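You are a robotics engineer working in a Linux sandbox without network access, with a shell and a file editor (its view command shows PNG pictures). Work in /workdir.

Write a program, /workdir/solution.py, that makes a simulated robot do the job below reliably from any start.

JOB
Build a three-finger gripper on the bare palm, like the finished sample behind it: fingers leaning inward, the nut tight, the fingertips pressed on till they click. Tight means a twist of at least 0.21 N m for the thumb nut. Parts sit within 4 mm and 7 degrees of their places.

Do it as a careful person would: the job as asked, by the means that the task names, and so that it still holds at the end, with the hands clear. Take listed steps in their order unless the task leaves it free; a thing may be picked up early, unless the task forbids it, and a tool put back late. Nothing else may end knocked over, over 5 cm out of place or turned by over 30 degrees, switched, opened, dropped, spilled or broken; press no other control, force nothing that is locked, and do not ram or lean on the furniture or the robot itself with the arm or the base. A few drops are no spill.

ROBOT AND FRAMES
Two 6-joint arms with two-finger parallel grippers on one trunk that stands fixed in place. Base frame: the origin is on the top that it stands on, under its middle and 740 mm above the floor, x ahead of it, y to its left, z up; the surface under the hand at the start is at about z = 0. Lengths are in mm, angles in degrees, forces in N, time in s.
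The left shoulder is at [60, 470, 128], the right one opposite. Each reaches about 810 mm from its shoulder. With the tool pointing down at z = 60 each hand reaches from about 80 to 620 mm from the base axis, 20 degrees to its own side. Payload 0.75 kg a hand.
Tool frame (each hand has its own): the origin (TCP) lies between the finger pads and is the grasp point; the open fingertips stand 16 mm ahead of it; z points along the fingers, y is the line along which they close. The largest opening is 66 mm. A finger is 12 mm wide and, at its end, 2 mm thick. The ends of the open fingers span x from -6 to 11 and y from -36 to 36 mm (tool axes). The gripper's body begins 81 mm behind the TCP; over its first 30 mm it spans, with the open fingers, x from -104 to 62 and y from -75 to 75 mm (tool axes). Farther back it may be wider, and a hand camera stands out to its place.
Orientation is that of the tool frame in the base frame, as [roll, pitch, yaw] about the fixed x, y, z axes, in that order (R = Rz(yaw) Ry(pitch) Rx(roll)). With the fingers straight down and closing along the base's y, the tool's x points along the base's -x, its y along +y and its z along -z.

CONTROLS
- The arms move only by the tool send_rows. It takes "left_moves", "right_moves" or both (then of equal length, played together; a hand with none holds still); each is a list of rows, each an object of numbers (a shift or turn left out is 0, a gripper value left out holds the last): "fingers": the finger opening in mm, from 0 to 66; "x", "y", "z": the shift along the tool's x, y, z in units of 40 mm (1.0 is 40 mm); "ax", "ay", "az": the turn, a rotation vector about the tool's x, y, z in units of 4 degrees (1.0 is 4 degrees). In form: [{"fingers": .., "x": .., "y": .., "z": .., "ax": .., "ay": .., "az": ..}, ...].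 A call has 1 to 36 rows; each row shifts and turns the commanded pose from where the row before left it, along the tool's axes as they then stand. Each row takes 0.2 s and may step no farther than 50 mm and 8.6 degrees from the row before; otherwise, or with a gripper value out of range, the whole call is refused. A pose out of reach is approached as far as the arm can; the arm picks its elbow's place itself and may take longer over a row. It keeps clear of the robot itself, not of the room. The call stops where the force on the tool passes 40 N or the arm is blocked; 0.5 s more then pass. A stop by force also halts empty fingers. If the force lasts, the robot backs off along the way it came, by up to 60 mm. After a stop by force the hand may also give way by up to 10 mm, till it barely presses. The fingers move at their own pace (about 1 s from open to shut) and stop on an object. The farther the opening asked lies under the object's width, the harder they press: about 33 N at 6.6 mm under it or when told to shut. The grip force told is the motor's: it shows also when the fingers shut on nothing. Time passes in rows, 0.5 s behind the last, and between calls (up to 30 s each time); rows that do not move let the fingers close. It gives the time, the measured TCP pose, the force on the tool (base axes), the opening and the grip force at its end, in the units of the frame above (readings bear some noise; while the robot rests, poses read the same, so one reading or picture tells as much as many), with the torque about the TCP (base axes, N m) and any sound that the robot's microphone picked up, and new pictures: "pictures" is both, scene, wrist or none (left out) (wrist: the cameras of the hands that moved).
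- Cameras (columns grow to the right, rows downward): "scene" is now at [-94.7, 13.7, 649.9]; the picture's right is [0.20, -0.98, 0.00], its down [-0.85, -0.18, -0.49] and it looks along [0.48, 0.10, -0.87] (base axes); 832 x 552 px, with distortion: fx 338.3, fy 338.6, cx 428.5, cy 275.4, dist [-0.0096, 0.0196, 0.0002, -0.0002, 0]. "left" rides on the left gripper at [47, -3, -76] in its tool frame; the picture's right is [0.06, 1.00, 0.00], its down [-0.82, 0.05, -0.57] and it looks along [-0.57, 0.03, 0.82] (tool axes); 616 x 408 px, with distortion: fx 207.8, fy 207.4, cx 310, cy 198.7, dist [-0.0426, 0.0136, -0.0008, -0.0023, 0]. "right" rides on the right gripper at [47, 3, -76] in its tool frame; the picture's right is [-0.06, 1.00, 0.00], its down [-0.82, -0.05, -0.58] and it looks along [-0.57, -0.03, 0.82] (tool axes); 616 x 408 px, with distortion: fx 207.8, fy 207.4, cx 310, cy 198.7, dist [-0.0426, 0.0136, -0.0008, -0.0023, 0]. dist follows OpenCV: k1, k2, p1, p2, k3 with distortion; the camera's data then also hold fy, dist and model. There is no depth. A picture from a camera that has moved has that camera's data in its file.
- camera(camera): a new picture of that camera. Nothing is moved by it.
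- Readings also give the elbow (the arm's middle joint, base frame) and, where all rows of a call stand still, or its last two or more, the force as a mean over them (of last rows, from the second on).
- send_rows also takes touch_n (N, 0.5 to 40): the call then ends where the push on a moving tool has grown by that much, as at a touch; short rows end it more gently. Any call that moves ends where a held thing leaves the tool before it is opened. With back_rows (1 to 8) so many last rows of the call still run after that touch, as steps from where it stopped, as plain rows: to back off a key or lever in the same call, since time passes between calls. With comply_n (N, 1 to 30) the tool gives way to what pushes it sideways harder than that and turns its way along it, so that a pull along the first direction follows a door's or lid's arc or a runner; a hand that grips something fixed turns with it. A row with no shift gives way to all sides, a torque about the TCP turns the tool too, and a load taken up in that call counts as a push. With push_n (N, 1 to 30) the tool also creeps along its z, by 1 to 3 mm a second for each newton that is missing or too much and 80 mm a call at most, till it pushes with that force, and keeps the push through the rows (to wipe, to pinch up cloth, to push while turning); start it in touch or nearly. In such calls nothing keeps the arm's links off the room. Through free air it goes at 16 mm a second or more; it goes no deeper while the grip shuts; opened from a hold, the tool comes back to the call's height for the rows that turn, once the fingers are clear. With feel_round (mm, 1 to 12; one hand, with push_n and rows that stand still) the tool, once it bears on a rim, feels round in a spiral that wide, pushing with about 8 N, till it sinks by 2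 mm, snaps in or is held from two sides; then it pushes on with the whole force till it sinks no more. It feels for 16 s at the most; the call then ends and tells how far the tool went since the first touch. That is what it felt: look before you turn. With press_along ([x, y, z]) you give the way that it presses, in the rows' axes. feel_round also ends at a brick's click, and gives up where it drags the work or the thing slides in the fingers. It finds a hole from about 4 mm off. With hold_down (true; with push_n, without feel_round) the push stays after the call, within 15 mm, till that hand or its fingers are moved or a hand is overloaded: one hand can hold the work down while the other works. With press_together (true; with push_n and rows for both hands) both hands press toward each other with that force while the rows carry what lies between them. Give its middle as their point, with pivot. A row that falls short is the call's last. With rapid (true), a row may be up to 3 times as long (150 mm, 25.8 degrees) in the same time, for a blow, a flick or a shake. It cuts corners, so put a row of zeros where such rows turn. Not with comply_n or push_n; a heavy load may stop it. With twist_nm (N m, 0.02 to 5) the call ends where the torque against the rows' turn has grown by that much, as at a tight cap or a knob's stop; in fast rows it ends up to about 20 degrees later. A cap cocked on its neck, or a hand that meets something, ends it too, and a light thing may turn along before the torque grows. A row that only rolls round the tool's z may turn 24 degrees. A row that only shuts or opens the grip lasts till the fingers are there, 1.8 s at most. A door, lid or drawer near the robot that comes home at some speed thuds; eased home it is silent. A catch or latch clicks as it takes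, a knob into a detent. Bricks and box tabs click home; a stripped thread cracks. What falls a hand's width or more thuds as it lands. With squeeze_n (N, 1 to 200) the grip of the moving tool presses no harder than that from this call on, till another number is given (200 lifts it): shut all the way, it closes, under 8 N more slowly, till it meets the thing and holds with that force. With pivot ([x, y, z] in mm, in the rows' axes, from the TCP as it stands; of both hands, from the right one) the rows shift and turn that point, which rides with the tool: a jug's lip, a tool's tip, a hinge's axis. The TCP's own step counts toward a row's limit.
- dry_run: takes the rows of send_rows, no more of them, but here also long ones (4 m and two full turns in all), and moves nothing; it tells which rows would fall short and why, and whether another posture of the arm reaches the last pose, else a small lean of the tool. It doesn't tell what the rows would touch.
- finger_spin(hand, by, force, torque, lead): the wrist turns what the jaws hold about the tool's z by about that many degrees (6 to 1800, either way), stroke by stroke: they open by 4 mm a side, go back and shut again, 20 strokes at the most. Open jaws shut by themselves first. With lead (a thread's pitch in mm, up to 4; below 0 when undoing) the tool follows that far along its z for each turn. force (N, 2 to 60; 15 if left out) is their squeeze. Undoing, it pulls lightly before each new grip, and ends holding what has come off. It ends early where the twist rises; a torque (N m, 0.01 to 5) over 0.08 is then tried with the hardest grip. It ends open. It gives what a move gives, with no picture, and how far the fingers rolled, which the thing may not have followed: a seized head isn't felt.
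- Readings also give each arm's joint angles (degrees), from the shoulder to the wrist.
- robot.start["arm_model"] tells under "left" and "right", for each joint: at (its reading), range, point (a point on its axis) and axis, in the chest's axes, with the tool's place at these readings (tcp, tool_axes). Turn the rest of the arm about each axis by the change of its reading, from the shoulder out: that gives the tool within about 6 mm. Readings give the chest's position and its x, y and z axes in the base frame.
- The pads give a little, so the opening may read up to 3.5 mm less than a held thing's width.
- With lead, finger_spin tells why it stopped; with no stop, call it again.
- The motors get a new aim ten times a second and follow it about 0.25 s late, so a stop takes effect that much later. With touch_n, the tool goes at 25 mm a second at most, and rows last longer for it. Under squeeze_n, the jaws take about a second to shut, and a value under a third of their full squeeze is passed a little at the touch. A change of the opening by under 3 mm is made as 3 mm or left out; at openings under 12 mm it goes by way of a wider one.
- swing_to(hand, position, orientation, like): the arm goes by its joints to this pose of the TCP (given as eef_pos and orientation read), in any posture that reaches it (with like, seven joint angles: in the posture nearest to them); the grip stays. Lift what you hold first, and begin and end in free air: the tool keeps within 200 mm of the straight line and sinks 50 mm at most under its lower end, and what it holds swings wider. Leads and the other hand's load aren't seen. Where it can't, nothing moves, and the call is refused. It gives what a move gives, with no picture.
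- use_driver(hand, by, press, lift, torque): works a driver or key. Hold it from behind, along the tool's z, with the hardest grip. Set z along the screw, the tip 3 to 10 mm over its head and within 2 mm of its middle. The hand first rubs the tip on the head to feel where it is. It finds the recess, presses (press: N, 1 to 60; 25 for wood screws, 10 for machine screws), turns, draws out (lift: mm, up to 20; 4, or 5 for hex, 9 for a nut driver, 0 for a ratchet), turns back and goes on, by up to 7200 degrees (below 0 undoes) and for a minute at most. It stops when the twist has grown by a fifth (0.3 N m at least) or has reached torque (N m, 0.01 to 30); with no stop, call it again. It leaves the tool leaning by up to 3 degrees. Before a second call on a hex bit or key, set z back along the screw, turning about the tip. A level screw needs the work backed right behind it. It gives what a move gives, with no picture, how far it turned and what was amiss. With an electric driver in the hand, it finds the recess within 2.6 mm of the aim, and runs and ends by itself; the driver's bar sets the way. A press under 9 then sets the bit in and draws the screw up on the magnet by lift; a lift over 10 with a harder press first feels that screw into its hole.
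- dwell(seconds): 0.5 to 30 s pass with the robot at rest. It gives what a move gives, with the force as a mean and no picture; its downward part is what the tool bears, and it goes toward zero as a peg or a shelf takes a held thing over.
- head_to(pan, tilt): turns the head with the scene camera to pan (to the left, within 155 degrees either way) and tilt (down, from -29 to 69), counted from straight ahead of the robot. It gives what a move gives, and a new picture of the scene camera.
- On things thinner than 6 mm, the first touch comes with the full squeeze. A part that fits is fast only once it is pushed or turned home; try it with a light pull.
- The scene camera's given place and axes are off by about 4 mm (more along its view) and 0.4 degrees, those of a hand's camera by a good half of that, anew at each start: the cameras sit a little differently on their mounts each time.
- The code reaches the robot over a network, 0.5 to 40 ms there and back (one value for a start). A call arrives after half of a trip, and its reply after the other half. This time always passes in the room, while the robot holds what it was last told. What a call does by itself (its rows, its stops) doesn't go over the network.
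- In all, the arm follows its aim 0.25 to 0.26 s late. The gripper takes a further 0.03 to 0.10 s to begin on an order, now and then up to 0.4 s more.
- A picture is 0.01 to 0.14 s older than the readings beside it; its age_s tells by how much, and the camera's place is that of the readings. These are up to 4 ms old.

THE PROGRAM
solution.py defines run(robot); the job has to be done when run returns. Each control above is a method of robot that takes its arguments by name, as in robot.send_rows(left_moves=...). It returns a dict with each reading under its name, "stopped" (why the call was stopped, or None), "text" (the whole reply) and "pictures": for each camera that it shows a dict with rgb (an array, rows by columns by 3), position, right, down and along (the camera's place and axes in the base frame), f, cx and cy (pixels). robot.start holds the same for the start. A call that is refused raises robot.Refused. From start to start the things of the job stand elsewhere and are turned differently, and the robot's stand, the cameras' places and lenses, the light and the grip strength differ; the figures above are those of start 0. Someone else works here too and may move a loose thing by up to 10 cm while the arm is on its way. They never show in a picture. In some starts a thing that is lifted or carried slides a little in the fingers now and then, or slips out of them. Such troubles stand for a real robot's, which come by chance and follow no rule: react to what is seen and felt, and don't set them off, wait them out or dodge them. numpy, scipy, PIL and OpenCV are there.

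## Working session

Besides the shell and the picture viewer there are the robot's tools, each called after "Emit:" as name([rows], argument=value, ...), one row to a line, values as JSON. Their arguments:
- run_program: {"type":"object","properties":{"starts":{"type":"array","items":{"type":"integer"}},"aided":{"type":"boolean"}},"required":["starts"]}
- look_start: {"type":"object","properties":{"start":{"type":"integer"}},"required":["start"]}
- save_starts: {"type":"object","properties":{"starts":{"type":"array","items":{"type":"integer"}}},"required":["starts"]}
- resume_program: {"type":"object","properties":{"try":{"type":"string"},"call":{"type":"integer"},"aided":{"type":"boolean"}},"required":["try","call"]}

Start 0 reads:
clock: 0.0
left_eef_pos: [348.9, 63.7, 236.9]
left_orientation: [179.3, -0.5, 179.9]
left_contact_force: [0.8, -0.7, -0.1]
left_moment: [-0.01, 0.0, -0.02]
left_opening: 65.9
left_grasp_force: 0.1
left_joint angles: [54.6, 33.7, 0.0, 38.5, 0.1, 108.7, 54.5]
left_elbow: [185.2, 294.1, 345.0]
right_eef_pos: [321.8, -268.0, 281.2]
right_orientation: [-179.6, -0.5, 180.0]
right_contact_force: [0.3, -0.3, 0.0]
right_moment: [0.01, -0.01, 0.02]
right_opening: 65.9
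right_grasp_force: 0.1
right_joint angles: [37.7, -4.3, 0.0, 84.8, 0.0, 100.1, 37.6]
right_elbow: [89.0, -447.2, 432.0]
chest position: [0.0, 0.0, 128.0]
chest axes: [[1.0, -0.0002, 0.0], [0.0002, 1.0, 0.0], [0.0, 0.0, 1.0]]
head pan, tilt: [11.8, 60.5]
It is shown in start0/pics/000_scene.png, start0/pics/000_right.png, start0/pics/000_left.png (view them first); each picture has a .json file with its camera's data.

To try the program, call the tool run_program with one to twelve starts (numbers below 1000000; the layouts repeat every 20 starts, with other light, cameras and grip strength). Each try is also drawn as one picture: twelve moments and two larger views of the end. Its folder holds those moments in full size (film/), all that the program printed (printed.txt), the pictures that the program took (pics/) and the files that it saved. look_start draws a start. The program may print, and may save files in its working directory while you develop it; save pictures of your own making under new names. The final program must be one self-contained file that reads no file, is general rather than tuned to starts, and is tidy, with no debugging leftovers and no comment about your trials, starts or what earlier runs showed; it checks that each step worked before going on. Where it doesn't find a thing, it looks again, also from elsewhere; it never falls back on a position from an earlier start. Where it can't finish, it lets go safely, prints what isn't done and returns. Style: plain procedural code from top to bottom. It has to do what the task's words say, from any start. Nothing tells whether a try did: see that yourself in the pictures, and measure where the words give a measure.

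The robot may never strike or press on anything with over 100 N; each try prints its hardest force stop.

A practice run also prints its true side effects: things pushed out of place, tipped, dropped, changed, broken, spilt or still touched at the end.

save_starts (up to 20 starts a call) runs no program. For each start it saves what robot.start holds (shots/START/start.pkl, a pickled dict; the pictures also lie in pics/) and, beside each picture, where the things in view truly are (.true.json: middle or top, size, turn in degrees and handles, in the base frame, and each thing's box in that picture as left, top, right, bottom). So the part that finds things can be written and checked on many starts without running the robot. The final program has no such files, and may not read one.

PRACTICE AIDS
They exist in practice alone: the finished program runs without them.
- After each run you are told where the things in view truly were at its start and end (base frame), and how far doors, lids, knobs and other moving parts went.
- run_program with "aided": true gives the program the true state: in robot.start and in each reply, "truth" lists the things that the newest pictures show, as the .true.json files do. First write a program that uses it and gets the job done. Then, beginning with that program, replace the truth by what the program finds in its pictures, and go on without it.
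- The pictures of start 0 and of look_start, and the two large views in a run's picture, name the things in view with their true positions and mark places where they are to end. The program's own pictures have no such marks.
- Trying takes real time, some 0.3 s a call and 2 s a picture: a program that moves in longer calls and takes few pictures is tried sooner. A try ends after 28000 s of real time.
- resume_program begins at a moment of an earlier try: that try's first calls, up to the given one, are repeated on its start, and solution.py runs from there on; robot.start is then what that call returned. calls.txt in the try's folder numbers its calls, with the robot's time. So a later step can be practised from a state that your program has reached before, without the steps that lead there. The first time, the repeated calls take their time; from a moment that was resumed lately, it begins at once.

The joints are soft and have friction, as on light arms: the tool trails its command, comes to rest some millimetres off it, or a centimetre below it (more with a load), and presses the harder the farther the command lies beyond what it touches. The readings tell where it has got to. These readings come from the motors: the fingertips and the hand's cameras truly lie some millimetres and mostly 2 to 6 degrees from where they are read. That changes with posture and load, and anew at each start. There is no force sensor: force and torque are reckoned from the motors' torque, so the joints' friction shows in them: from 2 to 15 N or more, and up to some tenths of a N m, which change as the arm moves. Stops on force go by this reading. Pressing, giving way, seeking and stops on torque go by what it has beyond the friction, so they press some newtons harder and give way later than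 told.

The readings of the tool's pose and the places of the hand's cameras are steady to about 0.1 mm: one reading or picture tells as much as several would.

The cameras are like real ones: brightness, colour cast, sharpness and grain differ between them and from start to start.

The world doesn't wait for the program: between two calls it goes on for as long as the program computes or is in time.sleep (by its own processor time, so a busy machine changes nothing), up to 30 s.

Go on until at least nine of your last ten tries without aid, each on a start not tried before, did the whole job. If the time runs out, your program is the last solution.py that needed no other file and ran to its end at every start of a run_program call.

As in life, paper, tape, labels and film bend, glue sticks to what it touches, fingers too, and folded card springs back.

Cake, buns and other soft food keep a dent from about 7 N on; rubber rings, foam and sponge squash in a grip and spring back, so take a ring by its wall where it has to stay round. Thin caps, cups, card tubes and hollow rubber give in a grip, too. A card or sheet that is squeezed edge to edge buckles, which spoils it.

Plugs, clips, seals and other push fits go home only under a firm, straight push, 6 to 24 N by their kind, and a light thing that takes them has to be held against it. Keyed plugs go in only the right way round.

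```bash
cd /workdir; ls -laR . | head -50; cat start0/pics/*.json; nproc; free -g; python3 -c "import cv2, scipy, numpy; print(cv2.__version__, scipy.__version__, numpy.__version__)"; pip list 2>/dev/null
```

```text
.:
total 16
drwxr-xr-x  4 agent agent 4096 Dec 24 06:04 .
drwxr-xr-x 22 root  root  4096 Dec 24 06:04 ..
drwxr-xr-x  2 agent agent 4096 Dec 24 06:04 pics
drwxr-xr-x  3 agent agent 4096 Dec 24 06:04 start0

./pics:
total 8
drwxr-xr-x 2 agent agent 4096 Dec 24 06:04 .
drwxr-xr-x 4 agent agent 4096 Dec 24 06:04 ..

./start0:
total 12
drwxr-xr-x 3 agent agent 4096 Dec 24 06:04 .
drwxr-xr-x 4 agent agent 4096 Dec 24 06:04 ..
drwxr-xr-x 2 agent agent 4096 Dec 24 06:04 pics

./start0/pics:
total 1144
drwxr-xr-x 2 agent agent   4096 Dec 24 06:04 .
drwxr-xr-x 3 agent agent   4096 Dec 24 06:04 ..
-rw-r--r-- 1 agent agent    274 Jan  1  1970 000_left.json
-rw-r--r-- 1 agent agent 374979 Jan  1  1970 000_left.png
-rw-r--r-- 1 agent agent    277 Jan  1  1970 000_right.json
-rw-r--r-- 1 agent agent 282323 Jan  1  1970 000_right.png
-rw-r--r-- 1 agent agent    271 Jan  1  1970 000_scene.json
-rw-r--r-- 1 agent agent 487791 Jan  1  1970 000_scene.png
{"position": [302.3, 59.3, 312.0], "right": [-0.0592, 0.9982, 0.0125], "down": [0.8218, 0.0416, 0.5683], "along": [0.5667, 0.0439, -0.8227], "f": 207.8, "cx": 310.0, "cy": 198.7, "fy": 207.4, "dist": [-0.0426, 0.0136, -0.0008, -0.0023, 0], "model": "radial", "age_s": 0.025}{"position": [276.2, -265.2, 357.7], "right": [0.0594, 0.9982, -0.0071], "down": [0.821, -0.0448, 0.5691], "along": [0.5678, -0.0397, -0.8222], "f": 207.8, "cx": 310.0, "cy": 198.7, "fy": 207.4, "dist": [-0.0426, 0.0136, -0.0008, -0.0023, 0], "model": "radial", "age_s": 0.041}{"position": [-94.7, 13.7, 649.9], "right": [0.2038, -0.979, 0.0], "down": [-0.852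, -0.1774, -0.4926], "along": [0.4823, 0.1004, -0.8702], "f": 338.3, "cx": 428.5, "cy": 275.4, "fy": 338.6, "dist": [-0.0096, 0.0196, 0.0002, -0.0002, 0], "model": "radial", "age_s": 0.022}2
               total        used        free      shared  buff/cache   available
Mem:               3           0           3           0           0           3
Swap:              0           0           0
4.12.0 1.16.1 2.3.5
```

View /workdir/start0/pics/000_scene.png

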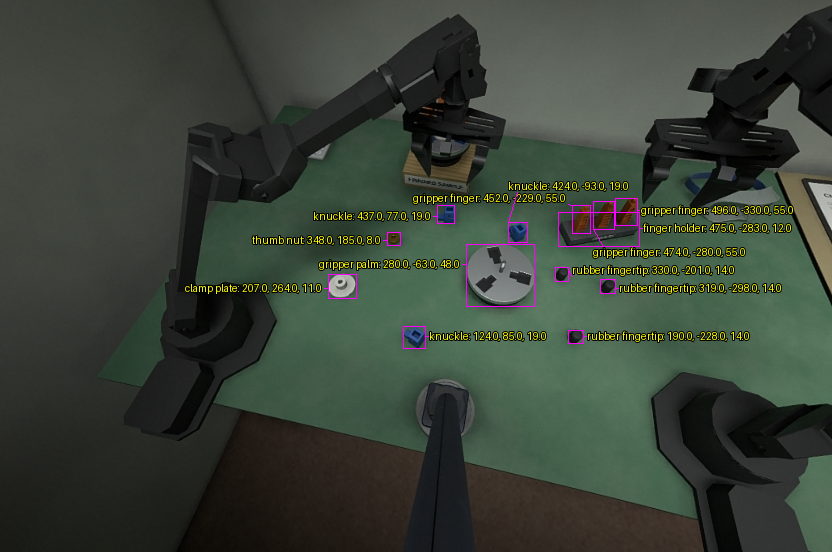

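View /workdir/start0/pics/000_left.png

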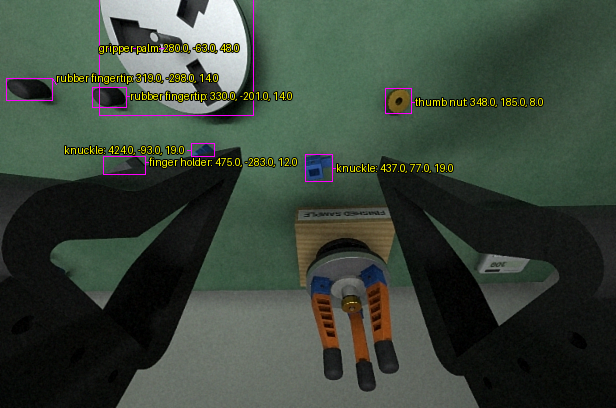

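View /workdir/start0/pics/000_right.png

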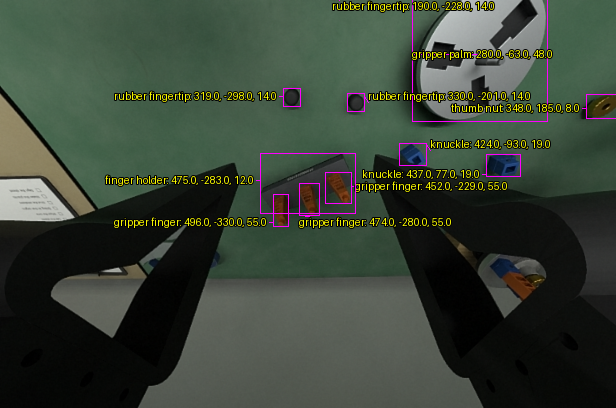

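Emit:
save_starts(starts=[0,1,2,3,4,5,6,7,8,9,10,11,12,13,14,15,16,17,18,19])

```text
shots/0: start.pkl, pics/000_scene.true.json, pics/000_right.true.json, pics/000_left.true.json
shots/1: start.pkl, pics/000_scene.true.json, pics/000_right.true.json, pics/000_left.true.json
shots/2: start.pkl, pics/000_scene.true.json, pics/000_right.true.json, pics/000_left.true.json
shots/3: start.pkl, pics/000_scene.true.json, pics/000_right.true.json, pics/000_left.true.json
shots/4: start.pkl, pics/000_scene.true.json, pics/000_right.true.json, pics/000_left.true.json
shots/5: start.pkl, pics/000_scene.true.json, pics/000_right.true.json, pics/000_left.true.json
shots/6: start.pkl, pics/000_scene.true.json, pics/000_right.true.json, pics/000_left.true.json
shots/7: start.pkl, pics/000_scene.true.json, pics/000_right.true.json, pics/000_left.true.json
shots/8: start.pkl, pics/000_scene.true.json, pics/000_right.true.json, pics/000_left.true.json
shots/9: start.pkl, pics/000_scene.true.json, pics/000_right.true.json, pics/000_left.true.json
shots/10: start.pkl, pics/000_scene.true.json, pics/000_right.true.json, pics/000_left.true.json
shots/11: start.pkl, pics/000_scene.true.json, pics/000_right.true.json, pics/000_left.true.json
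shots/12: start.pkl, pics/000_scene.true.json, pics/000_right.true.json, pics/000_left.true.json
shots/13: start.pkl, pics/000_scene.true.json, pics/000_right.true.json, pics/000_left.true.json
shots/14: start.pkl, pics/000_scene.true.json, pics/000_right.true.json, pics/000_left.true.json
shots/15: start.pkl, pics/000_scene.true.json, pics/000_right.true.json, pics/000_left.true.json
shots/16: start.pkl, pics/000_scene.true.json, pics/000_right.true.json, pics/000_left.true.json
shots/17: start.pkl, pics/000_scene.true.json, pics/000_right.true.json, pics/000_left.true.json
shots/18: start.pkl, pics/000_scene.true.json, pics/000_right.true.json, pics/000_left.true.json
shots/19: start.pkl, pics/000_scene.true.json, pics/000_right.true.json, pics/000_left.true.json
```

```bash
cd /workdir; ls -R shots/0; cat shots/0/pics/000_scene.true.json; echo; cat shots/0/pics/000_left.true.json; echo; python3 -c "
import pickle
d=pickle.load(open('shots/0/start.pkl','rb'))
for k,v in d.items():
    if k=='pictures':
        for c,p in v.items():
            print(c,{kk:(vv if kk!='rgb' else vv.shape) for kk,vv in p.items()})
    else: print(k,':',v)
"
```

```text
shots/0:
pics
start.pkl

shots/0/pics:
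000_left.json
000_left.png
000_left.true.json
000_right.json
000_right.png
000_right.true.json
000_scene.json
000_scene.png
000_scene.true.json
{"time_s": 0.0, "things": [{"name": "gripper palm", "centre": [280.0, -63.0, 48.0], "size": [138.0, 138.0, 96.0], "yaw": -68.0, "tilt": 0, "foot_top_z": [0.0, 96.0], "box": [466, 244, 534, 306]}, {"name": "clamp plate", "centre": [207.0, 264.0, 11.0], "size": [58.0, 58.0, 22.0], "yaw": 74.0, "tilt": 0, "foot_top_z": [0.0, 22.0], "box": [328, 274, 356, 298]}, {"name": "knuckle", "centre": [124.0, 85.0, 19.0], "size": [40.0, 24.0, 38.0], "yaw": -113.0, "tilt": 0, "foot_top_z": [0.0, 38.0], "box": [403, 326, 425, 348]}, {"name": "gripper finger", "centre": [452.0, -229.0, 55.0], "size": [31.0, 18.0, 98.0], "yaw": -67.0, "tilt": 0, "foot_top_z": [6.0, 104.0], "box": [572, 205, 590, 233]}, {"name": "knuckle", "centre": [424.0, -93.0, 19.0], "size": [40.0, 24.0, 38.0], "yaw": -142.0, "tilt": 0, "foot_top_z": [0.0, 38.0], "box": [508, 222, 527, 242]}, {"name": "gripper finger", "centre": [474.0, -280.0, 55.0], "size": [31.0, 18.0, 98.0], "yaw": -67.0, "tilt": 0, "foot_top_z": [6.0, 104.0], "box": [593, 201, 614, 229]}, {"name": "knuckle", "centre": [437.0, 77.0, 19.0], "size": [40.0, 24.0, 38.0], "yaw": -81.0, "tilt": 0, "foot_top_z": [0.0, 38.0], "box": [437, 205, 454, 223]}, {"name": "gripper finger", "centre": [496.0, -330.0, 55.0], "size": [31.0, 18.0, 98.0], "yaw": -67.0, "tilt": 0, "foot_top_z": [6.0, 104.0], "box": [615, 198, 637, 225]}, {"name": "thumb nut", "centre": [348.0, 185.0, 8.0], "size": [30.0, 30.0, 15.0], "yaw": -125.0, "tilt": 0, "foot_top_z": [0.0, 15.0], "box": [387, 232, 400, 245]}, {"name": "rubber fingertip", "centre": [330.0, -201.0, 14.0], "size": [22.0, 22.0, 27.0], "yaw": -76.0, "tilt": 0, "foot_top_z": [0.0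, 27.0], "box": [555, 267, 568, 281]}, {"name": "rubber fingertip", "centre": [319.0, -298.0, 14.0], "size": [22.0, 22.0, 27.0], "yaw": 113.0, "tilt": 0, "foot_top_z": [0.0, 27.0], "box": [600, 279, 615, 293]}, {"name": "rubber fingertip", "centre": [190.0, -228.0, 14.0], "size": [22.0, 22.0, 27.0], "yaw": -124.0, "tilt": 0, "foot_top_z": [0.0, 27.0], "box": [568, 330, 583, 343]}, {"name": "finger holder", "centre": [475.0, -283.0, 12.0], "size": [170.0, 56.0, 24.0], "yaw": -67.0, "tilt": 0, "foot_top_z": [0.0, 24.0], "box": [558, 212, 639, 246]}]}
{"time_s": 0.0, "things": [{"name": "gripper palm", "centre": [280.0, -63.0, 48.0], "size": [138.0, 138.0, 96.0], "yaw": -68.0, "tilt": 0, "foot_top_z": [0.0, 96.0], "box": [99, -17, 253, 115]}, {"name": "clamp plate", "centre": [207.0, 264.0, 11.0], "size": [58.0, 58.0, 22.0], "yaw": 74.0, "tilt": 0, "foot_top_z": [0.0, 22.0]}, {"name": "knuckle", "centre": [124.0, 85.0, 19.0], "size": [40.0, 24.0, 38.0], "yaw": -113.0, "tilt": 0, "foot_top_z": [0.0, 38.0]}, {"name": "gripper finger", "centre": [452.0, -229.0, 55.0], "size": [31.0, 18.0, 98.0], "yaw": -67.0, "tilt": 0, "foot_top_z": [6.0, 104.0]}, {"name": "knuckle", "centre": [424.0, -93.0, 19.0], "size": [40.0, 24.0, 38.0], "yaw": -142.0, "tilt": 0, "foot_top_z": [0.0, 38.0], "box": [191, 143, 214, 156]}, {"name": "gripper finger", "centre": [474.0, -280.0, 55.0], "size": [31.0, 18.0, 98.0], "yaw": -67.0, "tilt": 0, "foot_top_z": [6.0, 104.0]}, {"name": "knuckle", "centre": [437.0, 77.0, 19.0], "size": [40.0, 24.0, 38.0], "yaw": -81.0, "tilt": 0, "foot_top_z": [0.0, 38.0], "box": [305, 154, 332, 181]}, {"name": "gripper finger", "centre": [496.0, -330.0, 55.0], "size": [31.0, 18.0, 98.0], "yaw": -67.0, "tilt": 0, "foot_top_z": [6.0, 104.0]}, {"name": "thumb nut", "centre":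 [348.0, 185.0, 8.0], "size": [30.0, 30.0, 15.0], "yaw": -125.0, "tilt": 0, "foot_top_z": [0.0, 15.0], "box": [385, 88, 411, 113]}, {"name": "rubber fingertip", "centre": [330.0, -201.0, 14.0], "size": [22.0, 22.0, 27.0], "yaw": -76.0, "tilt": 0, "foot_top_z": [0.0, 27.0], "box": [92, 87, 126, 107]}, {"name": "rubber fingertip", "centre": [319.0, -298.0, 14.0], "size": [22.0, 22.0, 27.0], "yaw": 113.0, "tilt": 0, "foot_top_z": [0.0, 27.0], "box": [6, 78, 52, 100]}, {"name": "rubber fingertip", "centre": [190.0, -228.0, 14.0], "size": [22.0, 22.0, 27.0], "yaw": -124.0, "tilt": 0, "foot_top_z": [0.0, 27.0]}, {"name": "finger holder", "centre": [475.0, -283.0, 12.0], "size": [170.0, 56.0, 24.0], "yaw": -67.0, "tilt": 0, "foot_top_z": [0.0, 24.0], "box": [103, 156, 145, 174]}]}
stopped : None
text : clock: 0.0
left_eef_pos: [348.9, 63.7, 236.9]
left_orientation: [179.3, -0.5, 179.9]
left_contact_force: [0.8, -0.7, -0.1]
left_moment: [-0.01, 0.0, -0.02]
left_opening: 65.9
left_grasp_force: 0.1
left_joint angles: [54.6, 33.7, 0.0, 38.5, 0.1, 108.7, 54.5]
left_elbow: [185.2, 294.1, 345.0]
right_eef_pos: [321.8, -268.0, 281.2]
right_orientation: [-179.6, -0.5, 180.0]
right_contact_force: [0.3, -0.3, 0.0]
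right_moment: [0.01, -0.01, 0.02]
right_opening: 65.9
right_grasp_force: 0.1
right_joint angles: [37.7, -4.3, 0.0, 84.8, 0.0, 100.1, 37.6]
right_elbow: [89.0, -447.2, 432.0]
chest position: [0.0, 0.0, 128.0]
chest axes: [[1.0, -0.0002, 0.0], [0.0002, 1.0, 0.0], [0.0, 0.0, 1.0]]
head pan, tilt: [11.8, 60.5]
clock : 0.0
left_eef_pos : [348.9, 63.7, 236.9]
left_orientation : [179.3, -0.5, 179.9]
left_contact_force : [0.8, -0.7, -0.1]
left_moment : [-0.01, 0.0, -0.02]
left_opening : 65.9
left_grasp_force : 0.1
left_joint angles : [54.6, 33.7, 0.0, 38.5, 0.1, 108.7, 54.5]
left_elbow : [185.2, 294.1, 345.0]
right_eef_pos : [321.8, -268.0, 281.2]
right_orientation : [-179.6, -0.5, 180.0]
right_contact_force : [0.3, -0.3, 0.0]
right_moment : [0.01, -0.01, 0.02]
right_opening : 65.9
right_grasp_force : 0.1
right_joint angles : [37.7, -4.3, 0.0, 84.8, 0.0, 100.1, 37.6]
right_elbow : [89.0, -447.2, 432.0]
chest position : [0.0, 0.0, 128.0]
chest axes : [[1.0, -0.0002, 0.0], [0.0002, 1.0, 0.0], [0.0, 0.0, 1.0]]
head pan, tilt : [11.8, 60.5]
scene {'position': array([-94.7,  13.7, 649.9]), 'right': array([ 0.2038, -0.979 ,  0.    ]), 'down': array([-0.852 , -0.1774, -0.4926]), 'along': array([ 0.4823,  0.1004, -0.8702]), 'f': 338.3, 'cx': 428.5, 'cy': 275.4, 'fy': 338.6, 'dist': array([-0.0096,  0.0196,  0.0002, -0.0002,  0.    ]), 'model': 'radial', 'age_s': 0.022, 'rgb': (552, 832, 3)}
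right {'position': array([ 276.2, -265.2,  357.7]), 'right': array([ 0.0594,  0.9982, -0.0071]), 'down': array([ 0.821 , -0.0448,  0.5691]), 'along': array([ 0.5678, -0.0397, -0.8222]), 'f': 207.8, 'cx': 310.0, 'cy': 198.7, 'fy': 207.4, 'dist': array([-0.0426,  0.0136, -0.0008, -0.0023,  0.    ]), 'model': 'radial', 'age_s': 0.041, 'rgb': (408, 616, 3)}
left {'position': array([302.3,  59.3, 312. ]), 'right': array([-0.0592,  0.9982,  0.0125]), 'down': array([0.8218, 0.0416, 0.5683]), 'along': array([ 0.5667,  0.0439, -0.8227]), 'f': 207.8, 'cx': 310.0, 'cy': 198.7, 'fy': 207.4, 'dist': array([-0.0426,  0.0136, -0.0008, -0.0023,  0.    ]), 'model': 'radial', 'age_s': 0.025, 'rgb': (408, 616, 3)}
arm_model : {'left': {'at': [54.58, 33.69, 0.0, 38.47, 0.08, 108.7, 54.5], 'range': [[-175.0, 175.0], [-104.0, 70.0], [0.0, 0.0], [2.0, 178.0], [-175.0, 175.0], [-105.0, 126.0], [-175.0, 175.0]], 'point': [[60.0, 470.0, -48.0], [60.0, 470.0, 0.0], [60.0, 470.0, 0.0], [185.2, 294.0, 216.6], [295.5, 138.9, 277.9], [350.7, 61.3, 308.5], [349.7, 62.5, 203.8]], 'axis': [[0.0, 0.0, -1.0], [0.8149, 0.5796, 0.0], [0.0, 0.0, 0.0], [0.8149, 0.5796, 0.0], [-0.5517, 0.7757, -0.3063], [0.8152, 0.5792, -0.0013], [0.0098, -0.0114, 0.9999]], 'slides': [False, False, False, False, False, False, False], 'tcp': [348.8, 63.6, 108.8], 'tool_axes': [[-1.0, 0.001, 0.009], [0.0011, 0.9999, 0.0114], [-0.009, 0.0114, -0.9999]]}, 'right': {'at': [37.67, -4.26, 0.0, 84.79, -0.03, 100.12, 37.63], 'range': [[-175.0, 175.0], [-104.0, 70.0], [0.0, 0.0], [2.0, 178.0], [-175.0, 175.0], [-105.0, 126.0], [-175.0, 175.0]], 'point': [[60.0, -470.0, -48.0], [60.0, -470.0, 0.0], [60.0, -470.0, 0.0], [89.4, -447.3, 303.6], [245.5, -326.8, 336.5], [323.6, -266.5, 353.0], [322.7, -267.2, 248.2]], 'axis': [[0.0, 0.0, 1.0],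 [-0.6111, 0.7915, 0.0], [0.0, 0.0, 0.0], [-0.6111, 0.7915, 0.0], [0.7807, 0.6028, 0.1644], [-0.6111, 0.7916, -0.0005], [-0.0087, -0.0074, -0.9999]], 'slides': [False, False, False, False, False, False, False], 'tcp': [321.9, -267.9, 153.2], 'tool_axes': [[-1.0, 0.0001, 0.0079], [0.0001, 1.0, -0.0074], [-0.0079, -0.0074, -0.9999]]}}
```

```bash
cd /workdir; python3 -c "
import json,pickle
for s in range(20):
    t=json.load(open(f'shots/{s}/pics/000_scene.true.json'))
    d=pickle.load(open(f'shots/{s}/start.pkl','rb'))
    print('==',s,d['left_eef_pos'],d['right_eef_pos'],d['head pan, tilt'],d['pictures']['scene']['position'], d['chest position'], d['pictures']['scene']['f'], d['pictures']['left']['f'])
    for th in sorted(t['things'],key=lambda a:a['name']):
        print('   ',th['name'],th['centre'],th['size'],th['yaw'],th['tilt'], 'box' in th)
" | head -150
python3 -c "
import cv2,numpy as np
ims=[cv2.imread(f'/workdir/shots/{s}/pics/000_scene.png') for s in range(20)]
for k in range(5):
    cv2.imwrite(f'/tmp/m{k}.png',np.vstack([np.hstack(ims[4*k:4*k+2]),np.hstack(ims[4*k+2:4*k+4])]))
"
```

```text
== 0 [348.9, 63.7, 236.9] [321.8, -268.0, 281.2] [11.8, 60.5] [-94.7  13.7 649.9] [0.0, 0.0, 128.0] 338.3 207.8
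    clamp plate [207.0, 264.0, 11.0] [58.0, 58.0, 22.0] 74.0 0 True
    finger holder [475.0, -283.0, 12.0] [170.0, 56.0, 24.0] -67.0 0 True
    gripper finger [452.0, -229.0, 55.0] [31.0, 18.0, 98.0] -67.0 0 True
    gripper finger [474.0, -280.0, 55.0] [31.0, 18.0, 98.0] -67.0 0 True
    gripper finger [496.0, -330.0, 55.0] [31.0, 18.0, 98.0] -67.0 0 True
    gripper palm [280.0, -63.0, 48.0] [138.0, 138.0, 96.0] -68.0 0 True
    knuckle [124.0, 85.0, 19.0] [40.0, 24.0, 38.0] -113.0 0 True
    knuckle [424.0, -93.0, 19.0] [40.0, 24.0, 38.0] -142.0 0 True
    knuckle [437.0, 77.0, 19.0] [40.0, 24.0, 38.0] -81.0 0 True
    rubber fingertip [330.0, -201.0, 14.0] [22.0, 22.0, 27.0] -76.0 0 True
    rubber fingertip [319.0, -298.0, 14.0] [22.0, 22.0, 27.0] 113.0 0 True
    rubber fingertip [190.0, -228.0, 14.0] [22.0, 22.0, 27.0] -124.0 0 True
    thumb nut [348.0, 185.0, 8.0] [30.0, 30.0, 15.0] -125.0 0 True
== 1 [396.9, 469.7, 294.8] [306.1, -346.2, 299.3] [-12.9, 65.8] [-101.3  -13.5  644.1] [-0.1, 0.1, 128.1] 360.3 207.8
    calculator [640.0, 440.0, 10.0] [100.0, 145.0, 20.0] -91.0 0 True
    clamp plate [455.0, -58.0, 11.0] [58.0, 58.0, 22.0] -71.0 0 True
    finger holder [355.0, -296.0, 12.0] [170.0, 56.0, 24.0] -69.0 0 True
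    gripper finger [334.0, -241.0, 55.0] [31.0, 18.0, 98.0] -69.0 0 True
    gripper finger [354.0, -293.0, 55.0] [31.0, 18.0, 98.0] -69.0 0 True
    gripper finger [373.0, -344.0, 55.0] [31.0, 18.0, 98.0] -69.0 0 True
    gripper palm [241.0, -92.0, 48.0] [138.0, 138.0, 96.0] 120.0 0 True
    knuckle [344.0, 163.0, 19.0] [40.0, 24.0, 38.0] -106.0 0 True
    knuckle [433.0, 30.0, 19.0] [40.0, 24.0, 38.0] 96.0 0 True
    knuckle [91.0, 102.0, 19.0] [40.0, 24.0, 38.0] 15.0 0 True
    rubber fingertip [176.0, -236.0, 14.0] [22.0, 22.0, 27.0] -77.0 0 True
    rubber fingertip [196.0, -346.0, 14.0] [22.0, 22.0, 27.0] -103.0 0 True
    rubber fingertip [133.0, -321.0, 14.0] [22.0, 22.0, 27.0] -84.0 0 True
    thumb nut [396.0, 144.0, 8.0] [30.0, 30.0, 15.0] -7.0 0 True
== 2 [337.7, 106.4, 238.7] [321.4, -148.5, 239.7] [2.4, 51.6] [-83.7   3.1 661.1] [-0.1, -0.1, 128.0] 399.8 207.8
    clamp plate [436.0, 101.0, 11.0] [58.0, 58.0, 22.0] 141.0 0 True
    finger holder [492.0, -127.0, 12.0] [170.0, 56.0, 24.0] -87.0 0 True
    gripper finger [489.0, -68.0, 55.0] [31.0, 18.0, 98.0] -87.0 0 True
    gripper finger [492.0, -123.0, 55.0] [31.0, 18.0, 98.0] -87.0 0 True
    gripper finger [495.0, -178.0, 55.0] [31.0, 18.0, 98.0] -87.0 0 True
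    gripper palm [269.0, -64.0, 48.0] [138.0, 138.0, 96.0] -94.0 0 True
    knuckle [429.0, 182.0, 19.0] [40.0, 24.0, 38.0] -47.0 0 True
    knuckle [388.0, 9.0, 19.0] [40.0, 24.0, 38.0] -123.0 0 True
    knuckle [268.0, 321.0, 19.0] [40.0, 24.0, 38.0] -96.0 0 True
    rubber fingertip [134.0, -132.0, 14.0] [22.0, 22.0, 27.0] 37.0 0 True
    rubber fingertip [201.0, -240.0, 14.0] [22.0, 22.0, 27.0] 15.0 0 True
    rubber fingertip [137.0, -274.0, 14.0] [22.0, 22.0, 27.0] -90.0 0 True
    thumb nut [329.0, 127.0, 8.0] [30.0, 30.0, 15.0] -44.0 0 True
== 3 [320.9, 150.5, 272.3] [313.8, -163.8, 239.3] [3.9, 62.5] [-95.8   4.4 647.6] [0.1, -0.1, 128.1] 404.7 207.8
    clamp plate [305.0, 119.0, 11.0] [58.0, 58.0, 22.0] -151.0 0 True
    finger holder [404.0, -248.0, 12.0] [170.0, 56.0, 24.0] -76.0 0 True
    gripper finger [390.0, -191.0, 55.0] [31.0, 18.0, 98.0] -76.0 0 True
    gripper finger [403.0, -245.0, 55.0] [31.0, 18.0, 98.0] -76.0 0 True
    gripper finger [416.0, -298.0, 55.0] [31.0, 18.0, 98.0] -76.0 0 True
    gripper palm [278.0, -44.0, 48.0] [138.0, 138.0, 96.0] 151.0 0 True
    knuckle [432.0, 97.0, 19.0] [40.0, 24.0, 38.0] 28.0 0 True
    knuckle [444.0, 19.0, 19.0] [40.0, 24.0, 38.0] 25.0 0 True
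    knuckle [341.0, 335.0, 19.0] [40.0, 24.0, 38.0] -72.0 0 True
    rubber fingertip [142.0, -103.0, 14.0] [22.0, 22.0, 27.0] -67.0 0 True
    rubber fingertip [274.0, -207.0, 14.0] [22.0, 22.0, 27.0] -107.0 0 True
    rubber fingertip [104.0, -301.0, 14.0] [22.0, 22.0, 27.0] -65.0 0 True
    thumb nut [213.0, 122.0, 8.0] [30.0, 30.0, 15.0] 84.0 0 True
== 4 [350.0, 57.3, 237.9] [299.0, -190.6, 291.3] [0.2, 60.3] [-9.280e+01  2.000e-01  6.496e+02] [-0.0, -0.0, 128.1] 329.3 207.8
    clamp plate [387.0, -45.0, 11.0] [58.0, 58.0, 22.0] 26.0 0 True
    finger holder [341.0, -283.0, 12.0] [170.0, 56.0, 24.0] -112.0 0 True
    gripper finger [363.0, -229.0, 55.0] [31.0, 18.0, 98.0] -112.0 0 True
    gripper finger [342.0, -280.0, 55.0] [31.0, 18.0, 98.0] -112.0 0 True
    gripper finger [321.0, -331.0, 55.0] [31.0, 18.0, 98.0] -112.0 0 True
    gripper palm [162.0, -58.0, 48.0] [138.0, 138.0, 96.0] -171.0 0 True
    knuckle [298.0, -136.0, 19.0] [40.0, 24.0, 38.0] -172.0 0 True
    knuckle [118.0, 220.0, 19.0] [40.0, 24.0, 38.0] 83.0 0 True
    knuckle [357.0, 229.0, 19.0] [40.0, 24.0, 38.0] -2.0 0 True
    rubber fingertip [32.0, -103.0, 14.0] [22.0, 22.0, 27.0] -10.0 0 True
    rubber fingertip [100.0, -181.0, 14.0] [22.0, 22.0, 27.0] -1.0 0 True
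    rubber fingertip [90.0, -241.0, 14.0] [22.0, 22.0, 27.0] -127.0 0 True
    thumb nut [264.0, 116.0, 8.0] [30.0, 30.0, 15.0] -85.0 0 True
== 5 [288.6, 32.9, 237.7] [329.1, -258.6, 261.5] [2.7, 61.1] [-94.    3.1 649.2] [-0.2, 0.2, 128.2] 389.4 207.8
    clamp plate [391.0, 120.0, 11.0] [58.0, 58.0, 22.0] 6.0 0 True
    finger holder [381.0, -305.0, 12.0] [170.0, 56.0, 24.0] -88.0 0 True
    gripper finger [378.0, -247.0, 55.0] [31.0, 18.0, 98.0] -88.0 0 True
    gripper finger [381.0, -302.0, 55.0] [31.0, 18.0, 98.0] -88.0 0 True
    gripper finger [383.0, -356.0, 55.0] [31.0, 18.0, 98.0] -88.0 0 True
    gripper palm [349.0, -89.0, 48.0] [138.0, 138.0, 96.0] -71.0 0 True
    knuckle [432.0, 230.0, 19.0] [40.0, 24.0, 38.0] -119.0 0 True
    knuckle [245.0, 48.0, 19.0] [40.0, 24.0, 38.0] 120.0 0 True
    knuckle [496.0, 237.0, 19.0] [40.0, 24.0, 38.0] 135.0 0 True
    rubber fingertip [156.0, -156.0, 14.0] [22.0, 22.0, 27.0] -112.0 0 True
    rubber fingertip [147.0, -215.0, 14.0] [22.0, 22.0, 27.0] 132.0 0 True
    rubber fingertip [154.0, -301.0, 14.0] [22.0, 22.0, 27.0] -78.0 0 True
    thumb nut [465.0, 160.0, 8.0] [30.0, 30.0, 15.0] -75.0 0 True
== 6 [322.5, 147.2, 288.5] [317.5, -157.8, 267.1] [11.3, 67.6] [-103.3   11.3  642.1] [0.1, -0.2, 128.0] 348.1 207.8
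    clamp plate [-103.0, 290.0, 11.0] [58.0, 58.0, 22.0] 152.0 0 True
    finger holder [284.0, -261.0, 12.0] [170.0, 56.0, 24.0] -118.0 0 True
    gripper finger [318.0, -156.0, 9.0] [31.0, 18.0, 98.0] 70.0 90 True
    gripper finger [285.0, -258.0, 55.0] [31.0, 18.0, 98.0] -118.0 0 True
    gripper finger [260.0, -307.0, 55.0] [31.0, 18.0, 98.0] -118.0 0 True
    gripper palm [166.0, -17.0, 48.0] [138.0, 138.0, 96.0] -69.0 0 True
    knuckle [38.0, -176.0, 19.0] [40.0, 24.0, 38.0] -122.0 0 True
    knuckle [323.0, -38.0, 19.0] [40.0, 24.0, 38.0] -147.0 0 True
    knuckle [315.0, 277.0, 19.0] [40.0, 24.0, 38.0] -138.0 0 True
    rubber fingertip [31.0, -104.0, 14.0] [22.0, 22.0, 27.0] -125.0 0 True
    rubber fingertip [105.0, -136.0, 14.0] [22.0, 22.0, 27.0] 121.0 0 True
    rubber fingertip [76.0, -255.0, 14.0] [22.0, 22.0, 27.0] -35.0 0 True
    thumb nut [81.0, 227.0, 8.0] [30.0, 30.0, 15.0] -161.0 0 True
== 7 [337.9, 106.6, 239.3] [303.9, -182.6, 277.9] [-2.6, 66.5] [-100.7   -2.7  643.3] [-0.1, 0.1, 128.1] 419.9 207.8
    clamp plate [258.0, -69.0, 11.0] [58.0, 58.0, 22.0] 177.0 0 True
    finger holder [297.0, -234.0, 12.0] [170.0, 56.0, 24.0] -73.0 0 True
    gripper finger [280.0, -178.0, 55.0] [31.0, 18.0, 98.0] -73.0 0 True
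    gripper finger [296.0, -231.0, 55.0] [31.0, 18.0, 98.0] -73.0 0 True
    gripper finger [312.0, -283.0, 55.0] [31.0, 18.0, 98.0] -73.0 0 True
    gripper palm [159.0, 70.0, 48.0] [138.0, 138.0, 96.0] -92.0 0 True
    knuckle [155.0, 206.0, 19.0] [40.0, 24.0, 38.0] -42.0 0 True
    knuckle [86.0, -64.0, 19.0] [40.0, 24.0, 38.0] -140.0 0 True
    knuckle [20.0, 108.0, 19.0] [40.0, 24.0, 38.0] -56.0 0 True
    rubber fingertip [96.0, -172.0, 14.0] [22.0, 22.0, 27.0] -90.0 0 True
    rubber fingertip [194.0, -201.0, 14.0] [22.0, 22.0, 27.0] 102.0 0 True
    rubber fingertip [175.0, -284.0, 14.0] [22.0, 22.0, 27.0] -106.0 0 True
    thumb nut [311.0, 275.0, 8.0] [30.0, 30.0, 15.0] -27.0 0 True
== 8 [317.6, 156.8, 240.2] [334.9, -115.8, 267.7] [5.9, 59.8] [-92.9   6.9 650.6] [0.0, -0.1, 128.1] 327.0 207.8
    clamp plate [298.0, 186.0, 11.0] [58.0, 58.0, 22.0] -4.0 0 True
    finger holder [424.0, -131.0, 12.0] [170.0, 56.0, 24.0] -87.0 0 True
    gripper finger [422.0, -73.0, 55.0] [31.0, 18.0, 98.0] -87.0 0 True
    gripper finger [424.0, -127.0, 55.0] [31.0, 18.0, 98.0] -87.0 0 True
    gripper finger [427.0, -182.0, 55.0] [31.0, 18.0, 98.0] -87.0 0 True
    gripper palm [260.0, 52.0, 48.0] [138.0, 138.0, 96.0] 80.0 0 True
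    knuckle [193.0, 181.0, 19.0] [40.0, 24.0, 38.0] 75.0 0 True
    knuckle [237.0, -83.0, 19.0] [40.0, 24.0, 38.0] -100.0 0 True
    knuckle [215.0, 330.0, 19.0] [40.0, 24.0, 38.0] -88.0 0 True
    rubber fingertip [269.0, -161.0, 14.0] [22.0, 22.0, 27.0] -110.0 0 True
    rubber fingertip [323.0, -198.0, 14.0] [22.0, 22.0, 27.0] -56.0 0 True
    rubber fingertip [112.0, -166.0, 14.0] [22.0, 22.0, 27.0] -81.0 0 True
    thumb nut [281.0, 322.0, 8.0] [30.0, 30.0, 15.0] -98.0 0 True
== 9 [396.4, 470.4, 238.1] [380.9, -369.2, 241.4] [-20.6, 64.3] [-102.   -21.8  645.6] [-0.2, -0.0, 128.3] 318.0 207.8
    calculator [590.0, 440.0, 10.0] [100.0, 145.0, 20.0] -91.0 0 True
    clamp plate [154.0, 42.0, 11.0] [58.0, 58.0, 22.0] 28.0 0 True
    finger holder [315.0, -336.0, 12.0] [170.0, 56.0, 24.0] -78.0 0 True
    gripper finger [303.0, -279.0, 55.0] [31.0, 18.0, 98.0] -78.0 0 True
    gripper finger [315.0, -333.0, 55.0] [31.0, 18.0, 98.0] -78.0 0 True
    gripper finger [326.0, -387.0, 55.0] [31.0, 18.0, 98.0] -78.0 0 True
    gripper palm [262.0, -126.0, 48.0] [138.0, 138.0, 96.0] -122.0 0 True
    knuckle [281.0, 72.0, 19.0] [40.0, 24.0, 38.0] -24.0 0 True
    knuckle [134.0, 166.0, 19.0] [40.0, 24.0, 38.0] -142.0 0 True
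    knuckle [341.0, 223.0, 19.0] [40.0, 24.0, 38.0] -121.0 0 True
    rubber fingertip [119.0, -144.0, 14.0] [22.0, 22.0, 27.0] 158.0 0 True
    rubber fingertip [220.0, -324.0, 14.0] [22.0, 22.0, 27.0] -76.0 0 True
    rubber fingertip [137.0, -284.0, 14.0] [22.0, 22.0, 27.0] -85.0 0 True
    safety goggles [590.0, -640.0, 37.0] [164.0, 159.0, 76.0] -77.0 1 True
    thumb nut [323.0, 165.0, 8.0] [30.0, 30.0, 15.0] -8.0 0 True
== 10 [289.8, 18.8, 237.9] [287.2, -304.6, 299.9] [-0.7, 64.0] [-97.5  -0.7 646. ] [-0.1, 0.0, 127.9] 362.1 207.8
    clamp plate [229.0, 285.0, 11.0] [58.0, 58.0, 22.0] 28.0 0 True
    finger holder [348.0, -350.0, 12.0] [170.0, 56.0, 24.0] -89.0 0 True
    gripper finger [347.0, -292.0, 55.0] [31.0, 18.0, 98.0] -89.0 0 True
    gripper finger [348.0, -346.0, 55.0] [31.0, 18.0, 98.0] -89.0 0 True
    gripper finger [348.0, -401.0, 55.0] [31.0, 18.0, 98.0] -89.0 0 True
    gripper palm [279.0, -46.0, 48.0] [138.0, 138.0, 96.0] -45.0 0 TrueException ignored on flushing sys.stdout:
BrokenPipeError: [Errno 32] Broken pipe
```

View /tmp/m0.png

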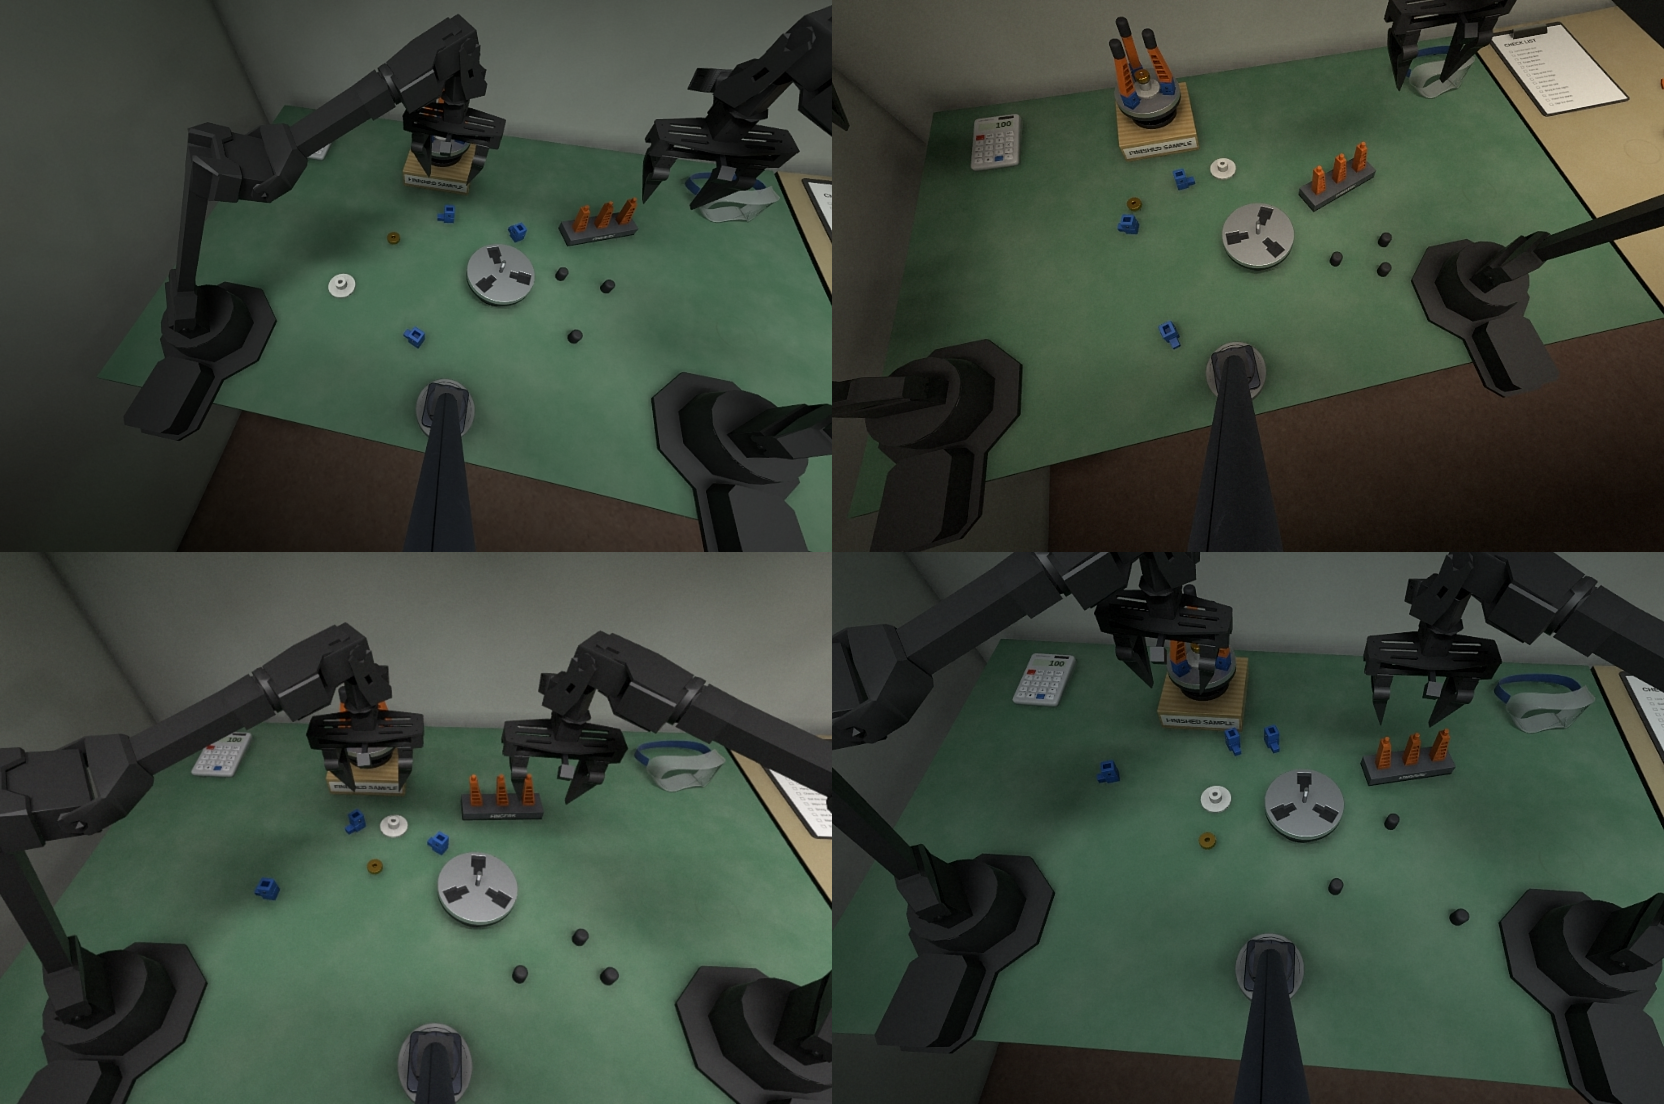

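```bash
cd /workdir; python3 -c "
import json,pickle
for s in range(20):
    t=json.load(open(f'shots/{s}/pics/000_scene.true.json'))
    d=pickle.load(open(f'shots/{s}/start.pkl','rb'))
    out=[]
    ab={'clamp plate':'C','finger holder':'H','gripper finger':'F','gripper palm':'P','knuckle':'K','rubber fingertip':'T','thumb nut':'N'}
    for th in sorted(t['things'],key=lambda a:a['name']):
        n=ab.get(th['name'])
        if n is None: continue
        if n=='F' and th['tilt']==0: continue
        c=th['centre']
        out.append(f\"{n}({c[0]:.0f},{c[1]:.0f}\"+(f\",{th['yaw']:.0f}\" if n in 'HFPK' else '')+(f\" TILT{th['tilt']} z{c[2]}\" if th['tilt'] else '')+')')
    print(s,' '.join(out))
"
```

```text
0 C(207,264) H(475,-283,-67) P(280,-63,-68) K(124,85,-113) K(424,-93,-142) K(437,77,-81) T(330,-201) T(319,-298) T(190,-228) N(348,185)
1 C(455,-58) H(355,-296,-69) P(241,-92,120) K(344,163,-106) K(433,30,96) K(91,102,15) T(176,-236) T(196,-346) T(133,-321) N(396,144)
2 C(436,101) H(492,-127,-87) P(269,-64,-94) K(429,182,-47) K(388,9,-123) K(268,321,-96) T(134,-132) T(201,-240) T(137,-274) N(329,127)
3 C(305,119) H(404,-248,-76) P(278,-44,151) K(432,97,28) K(444,19,25) K(341,335,-72) T(142,-103) T(274,-207) T(104,-301) N(213,122)
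4 C(387,-45) H(341,-283,-112) P(162,-58,-171) K(298,-136,-172) K(118,220,83) K(357,229,-2) T(32,-103) T(100,-181) T(90,-241) N(264,116)
5 C(391,120) H(381,-305,-88) P(349,-89,-71) K(432,230,-119) K(245,48,120) K(496,237,135) T(156,-156) T(147,-215) T(154,-301) N(465,160)
6 C(-103,290) H(284,-261,-118) F(318,-156,70 TILT90 z9.0) P(166,-17,-69) K(38,-176,-122) K(323,-38,-147) K(315,277,-138) T(31,-104) T(105,-136) T(76,-255) N(81,227)
7 C(258,-69) H(297,-234,-73) P(159,70,-92) K(155,206,-42) K(86,-64,-140) K(20,108,-56) T(96,-172) T(194,-201) T(175,-284) N(311,275)
8 C(298,186) H(424,-131,-87) P(260,52,80) K(193,181,75) K(237,-83,-100) K(215,330,-88) T(269,-161) T(323,-198) T(112,-166) N(281,322)
9 C(154,42) H(315,-336,-78) P(262,-126,-122) K(281,72,-24) K(134,166,-142) K(341,223,-121) T(119,-144) T(220,-324) T(137,-284) N(323,165)
10 C(229,285) H(348,-350,-89) P(279,-46,-45) K(404,-187,82) K(445,59,-100) K(283,124,26) T(206,-264) T(147,-322) T(269,-314) N(452,240)
11 C(190,-24) H(353,-302,-101) P(342,-79,-110) K(465,77,17) K(187,133,57) K(372,176,145) T(192,-237) T(144,-217) T(231,-357) N(248,94)
12 C(143,47) H(376,-353,-112) P(275,-131,-61) K(82,150,-108) K(398,172,24) K(333,-3,171) T(261,-277) T(140,-272) T(180,-335) N(304,261)
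13 C(49,162) H(332,-303,-73) P(362,-106,160) K(184,-120,-140) K(295,117,112) K(170,188,14) T(233,-227) T(127,-293) T(232,-290) N(371,186)
14 C(253,284) H(323,-212,-88) P(293,17,-66) K(1,185,-78) K(355,431,-145) K(167,34,-100) T(202,-104) T(248,-172) T(108,-151) N(347,226)
15 C(62,98) H(383,-248,-52) P(296,-31,37) K(245,304,127) K(144,96,-16) K(302,297,72) T(123,-78) T(274,-175) T(182,-204) N(283,204)
16 C(438,190) H(419,-199,-62) P(333,-5,-103) K(430,287,-157) K(497,362,39) K(321,258,-164) T(222,-161) T(303,-190) T(225,-280) N(261,151)
17 C(294,171) H(389,-316,-94) P(269,-121,-65) K(256,61,-59) K(421,-6,-144) K(195,20,-115) T(323,-243) T(316,-292) T(95,-325) N(332,36)
18 C(343,275) H(400,-142,-88) P(296,60,-80) K(117,217,175) K(301,361,-38) K(161,61,71) T(319,-72) T(328,-177) T(273,-63) N(379,421)
19 C(351,313) H(376,-128,-62) P(357,111,-87) K(127,258,140) K(445,268,-67) K(217,116,95) T(209,-33) T(192,-118) T(276,-213) N(278,414)
```

Emit:
look_start(start=6)

```text
clock: 0.0
left_eef_pos: [322.5, 147.2, 288.5]
left_orientation: [179.5, -0.4, 179.9]
left_contact_force: [-0.2, -0.1, -0.6]
left_moment: [0.0, 0.0, -0.02]
left_opening: 66.1
left_grasp_force: 0.0
left_joint angles: [50.9, 14.0, 0.0, 59.8, 0.0, 106.9, 50.7]
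left_elbow: [141.9, 368.9, 405.1]
right_eef_pos: [317.5, -157.8, 267.1]
right_orientation: [-179.7, -0.3, -179.9]
right_contact_force: [-0.2, -0.7, -0.9]
right_moment: [-0.01, -0.01, 0.05]
right_opening: 66.1
right_grasp_force: 0.1
right_joint angles: [50.5, 10.1, 0.0, 69.6, 0.1, 100.8, 50.3]
right_elbow: [131.0, -384.1, 412.9]
chest position: [0.1, -0.2, 128.0]
chest axes: [[1.0, -0.0002, 0.0], [0.0002, 1.0, 0.0], [0.0, 0.0, 1.0]]
head pan, tilt: [11.3, 67.6]
pictures: runs/002_start6/pics/000_scene.png, runs/002_start6/pics/000_right.png, runs/002_start6/pics/000_left.png
```

View /workdir/runs/002_start6/pics/000_scene.png

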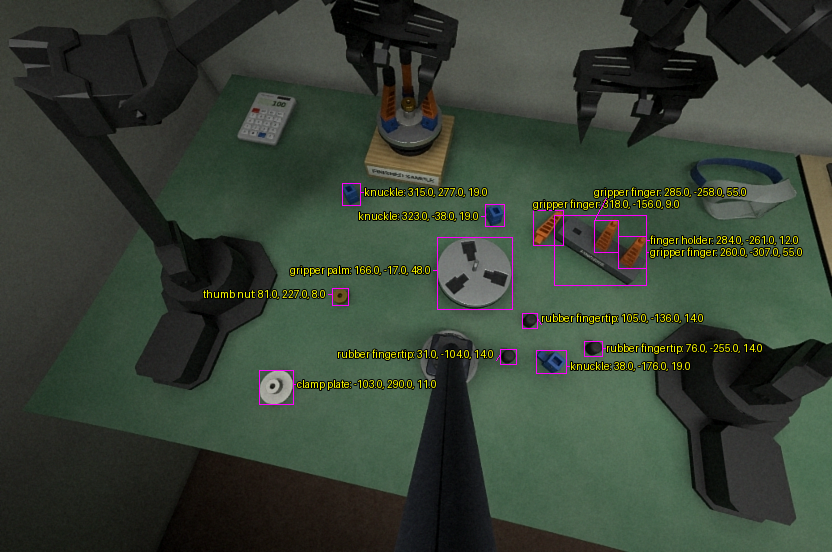

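```bash
cd /workdir; python3 -c "
import cv2,numpy as np
a=cv2.imread('shots/0/pics/000_left.png')[200:400,270:430]
b=cv2.imread('shots/1/pics/000_scene.png')[0:170,250:390]
a=cv2.resize(a,None,fx=4,fy=4,interpolation=cv2.INTER_CUBIC)
b=cv2.resize(b,None,fx=800/170,fy=800/170,interpolation=cv2.INTER_CUBIC)
im=np.hstack([a,b]); im=(255*(im/255.)**0.7).astype(np.uint8)
cv2.imwrite('/tmp/a.png',im)
"
```

```text
(no output)
```

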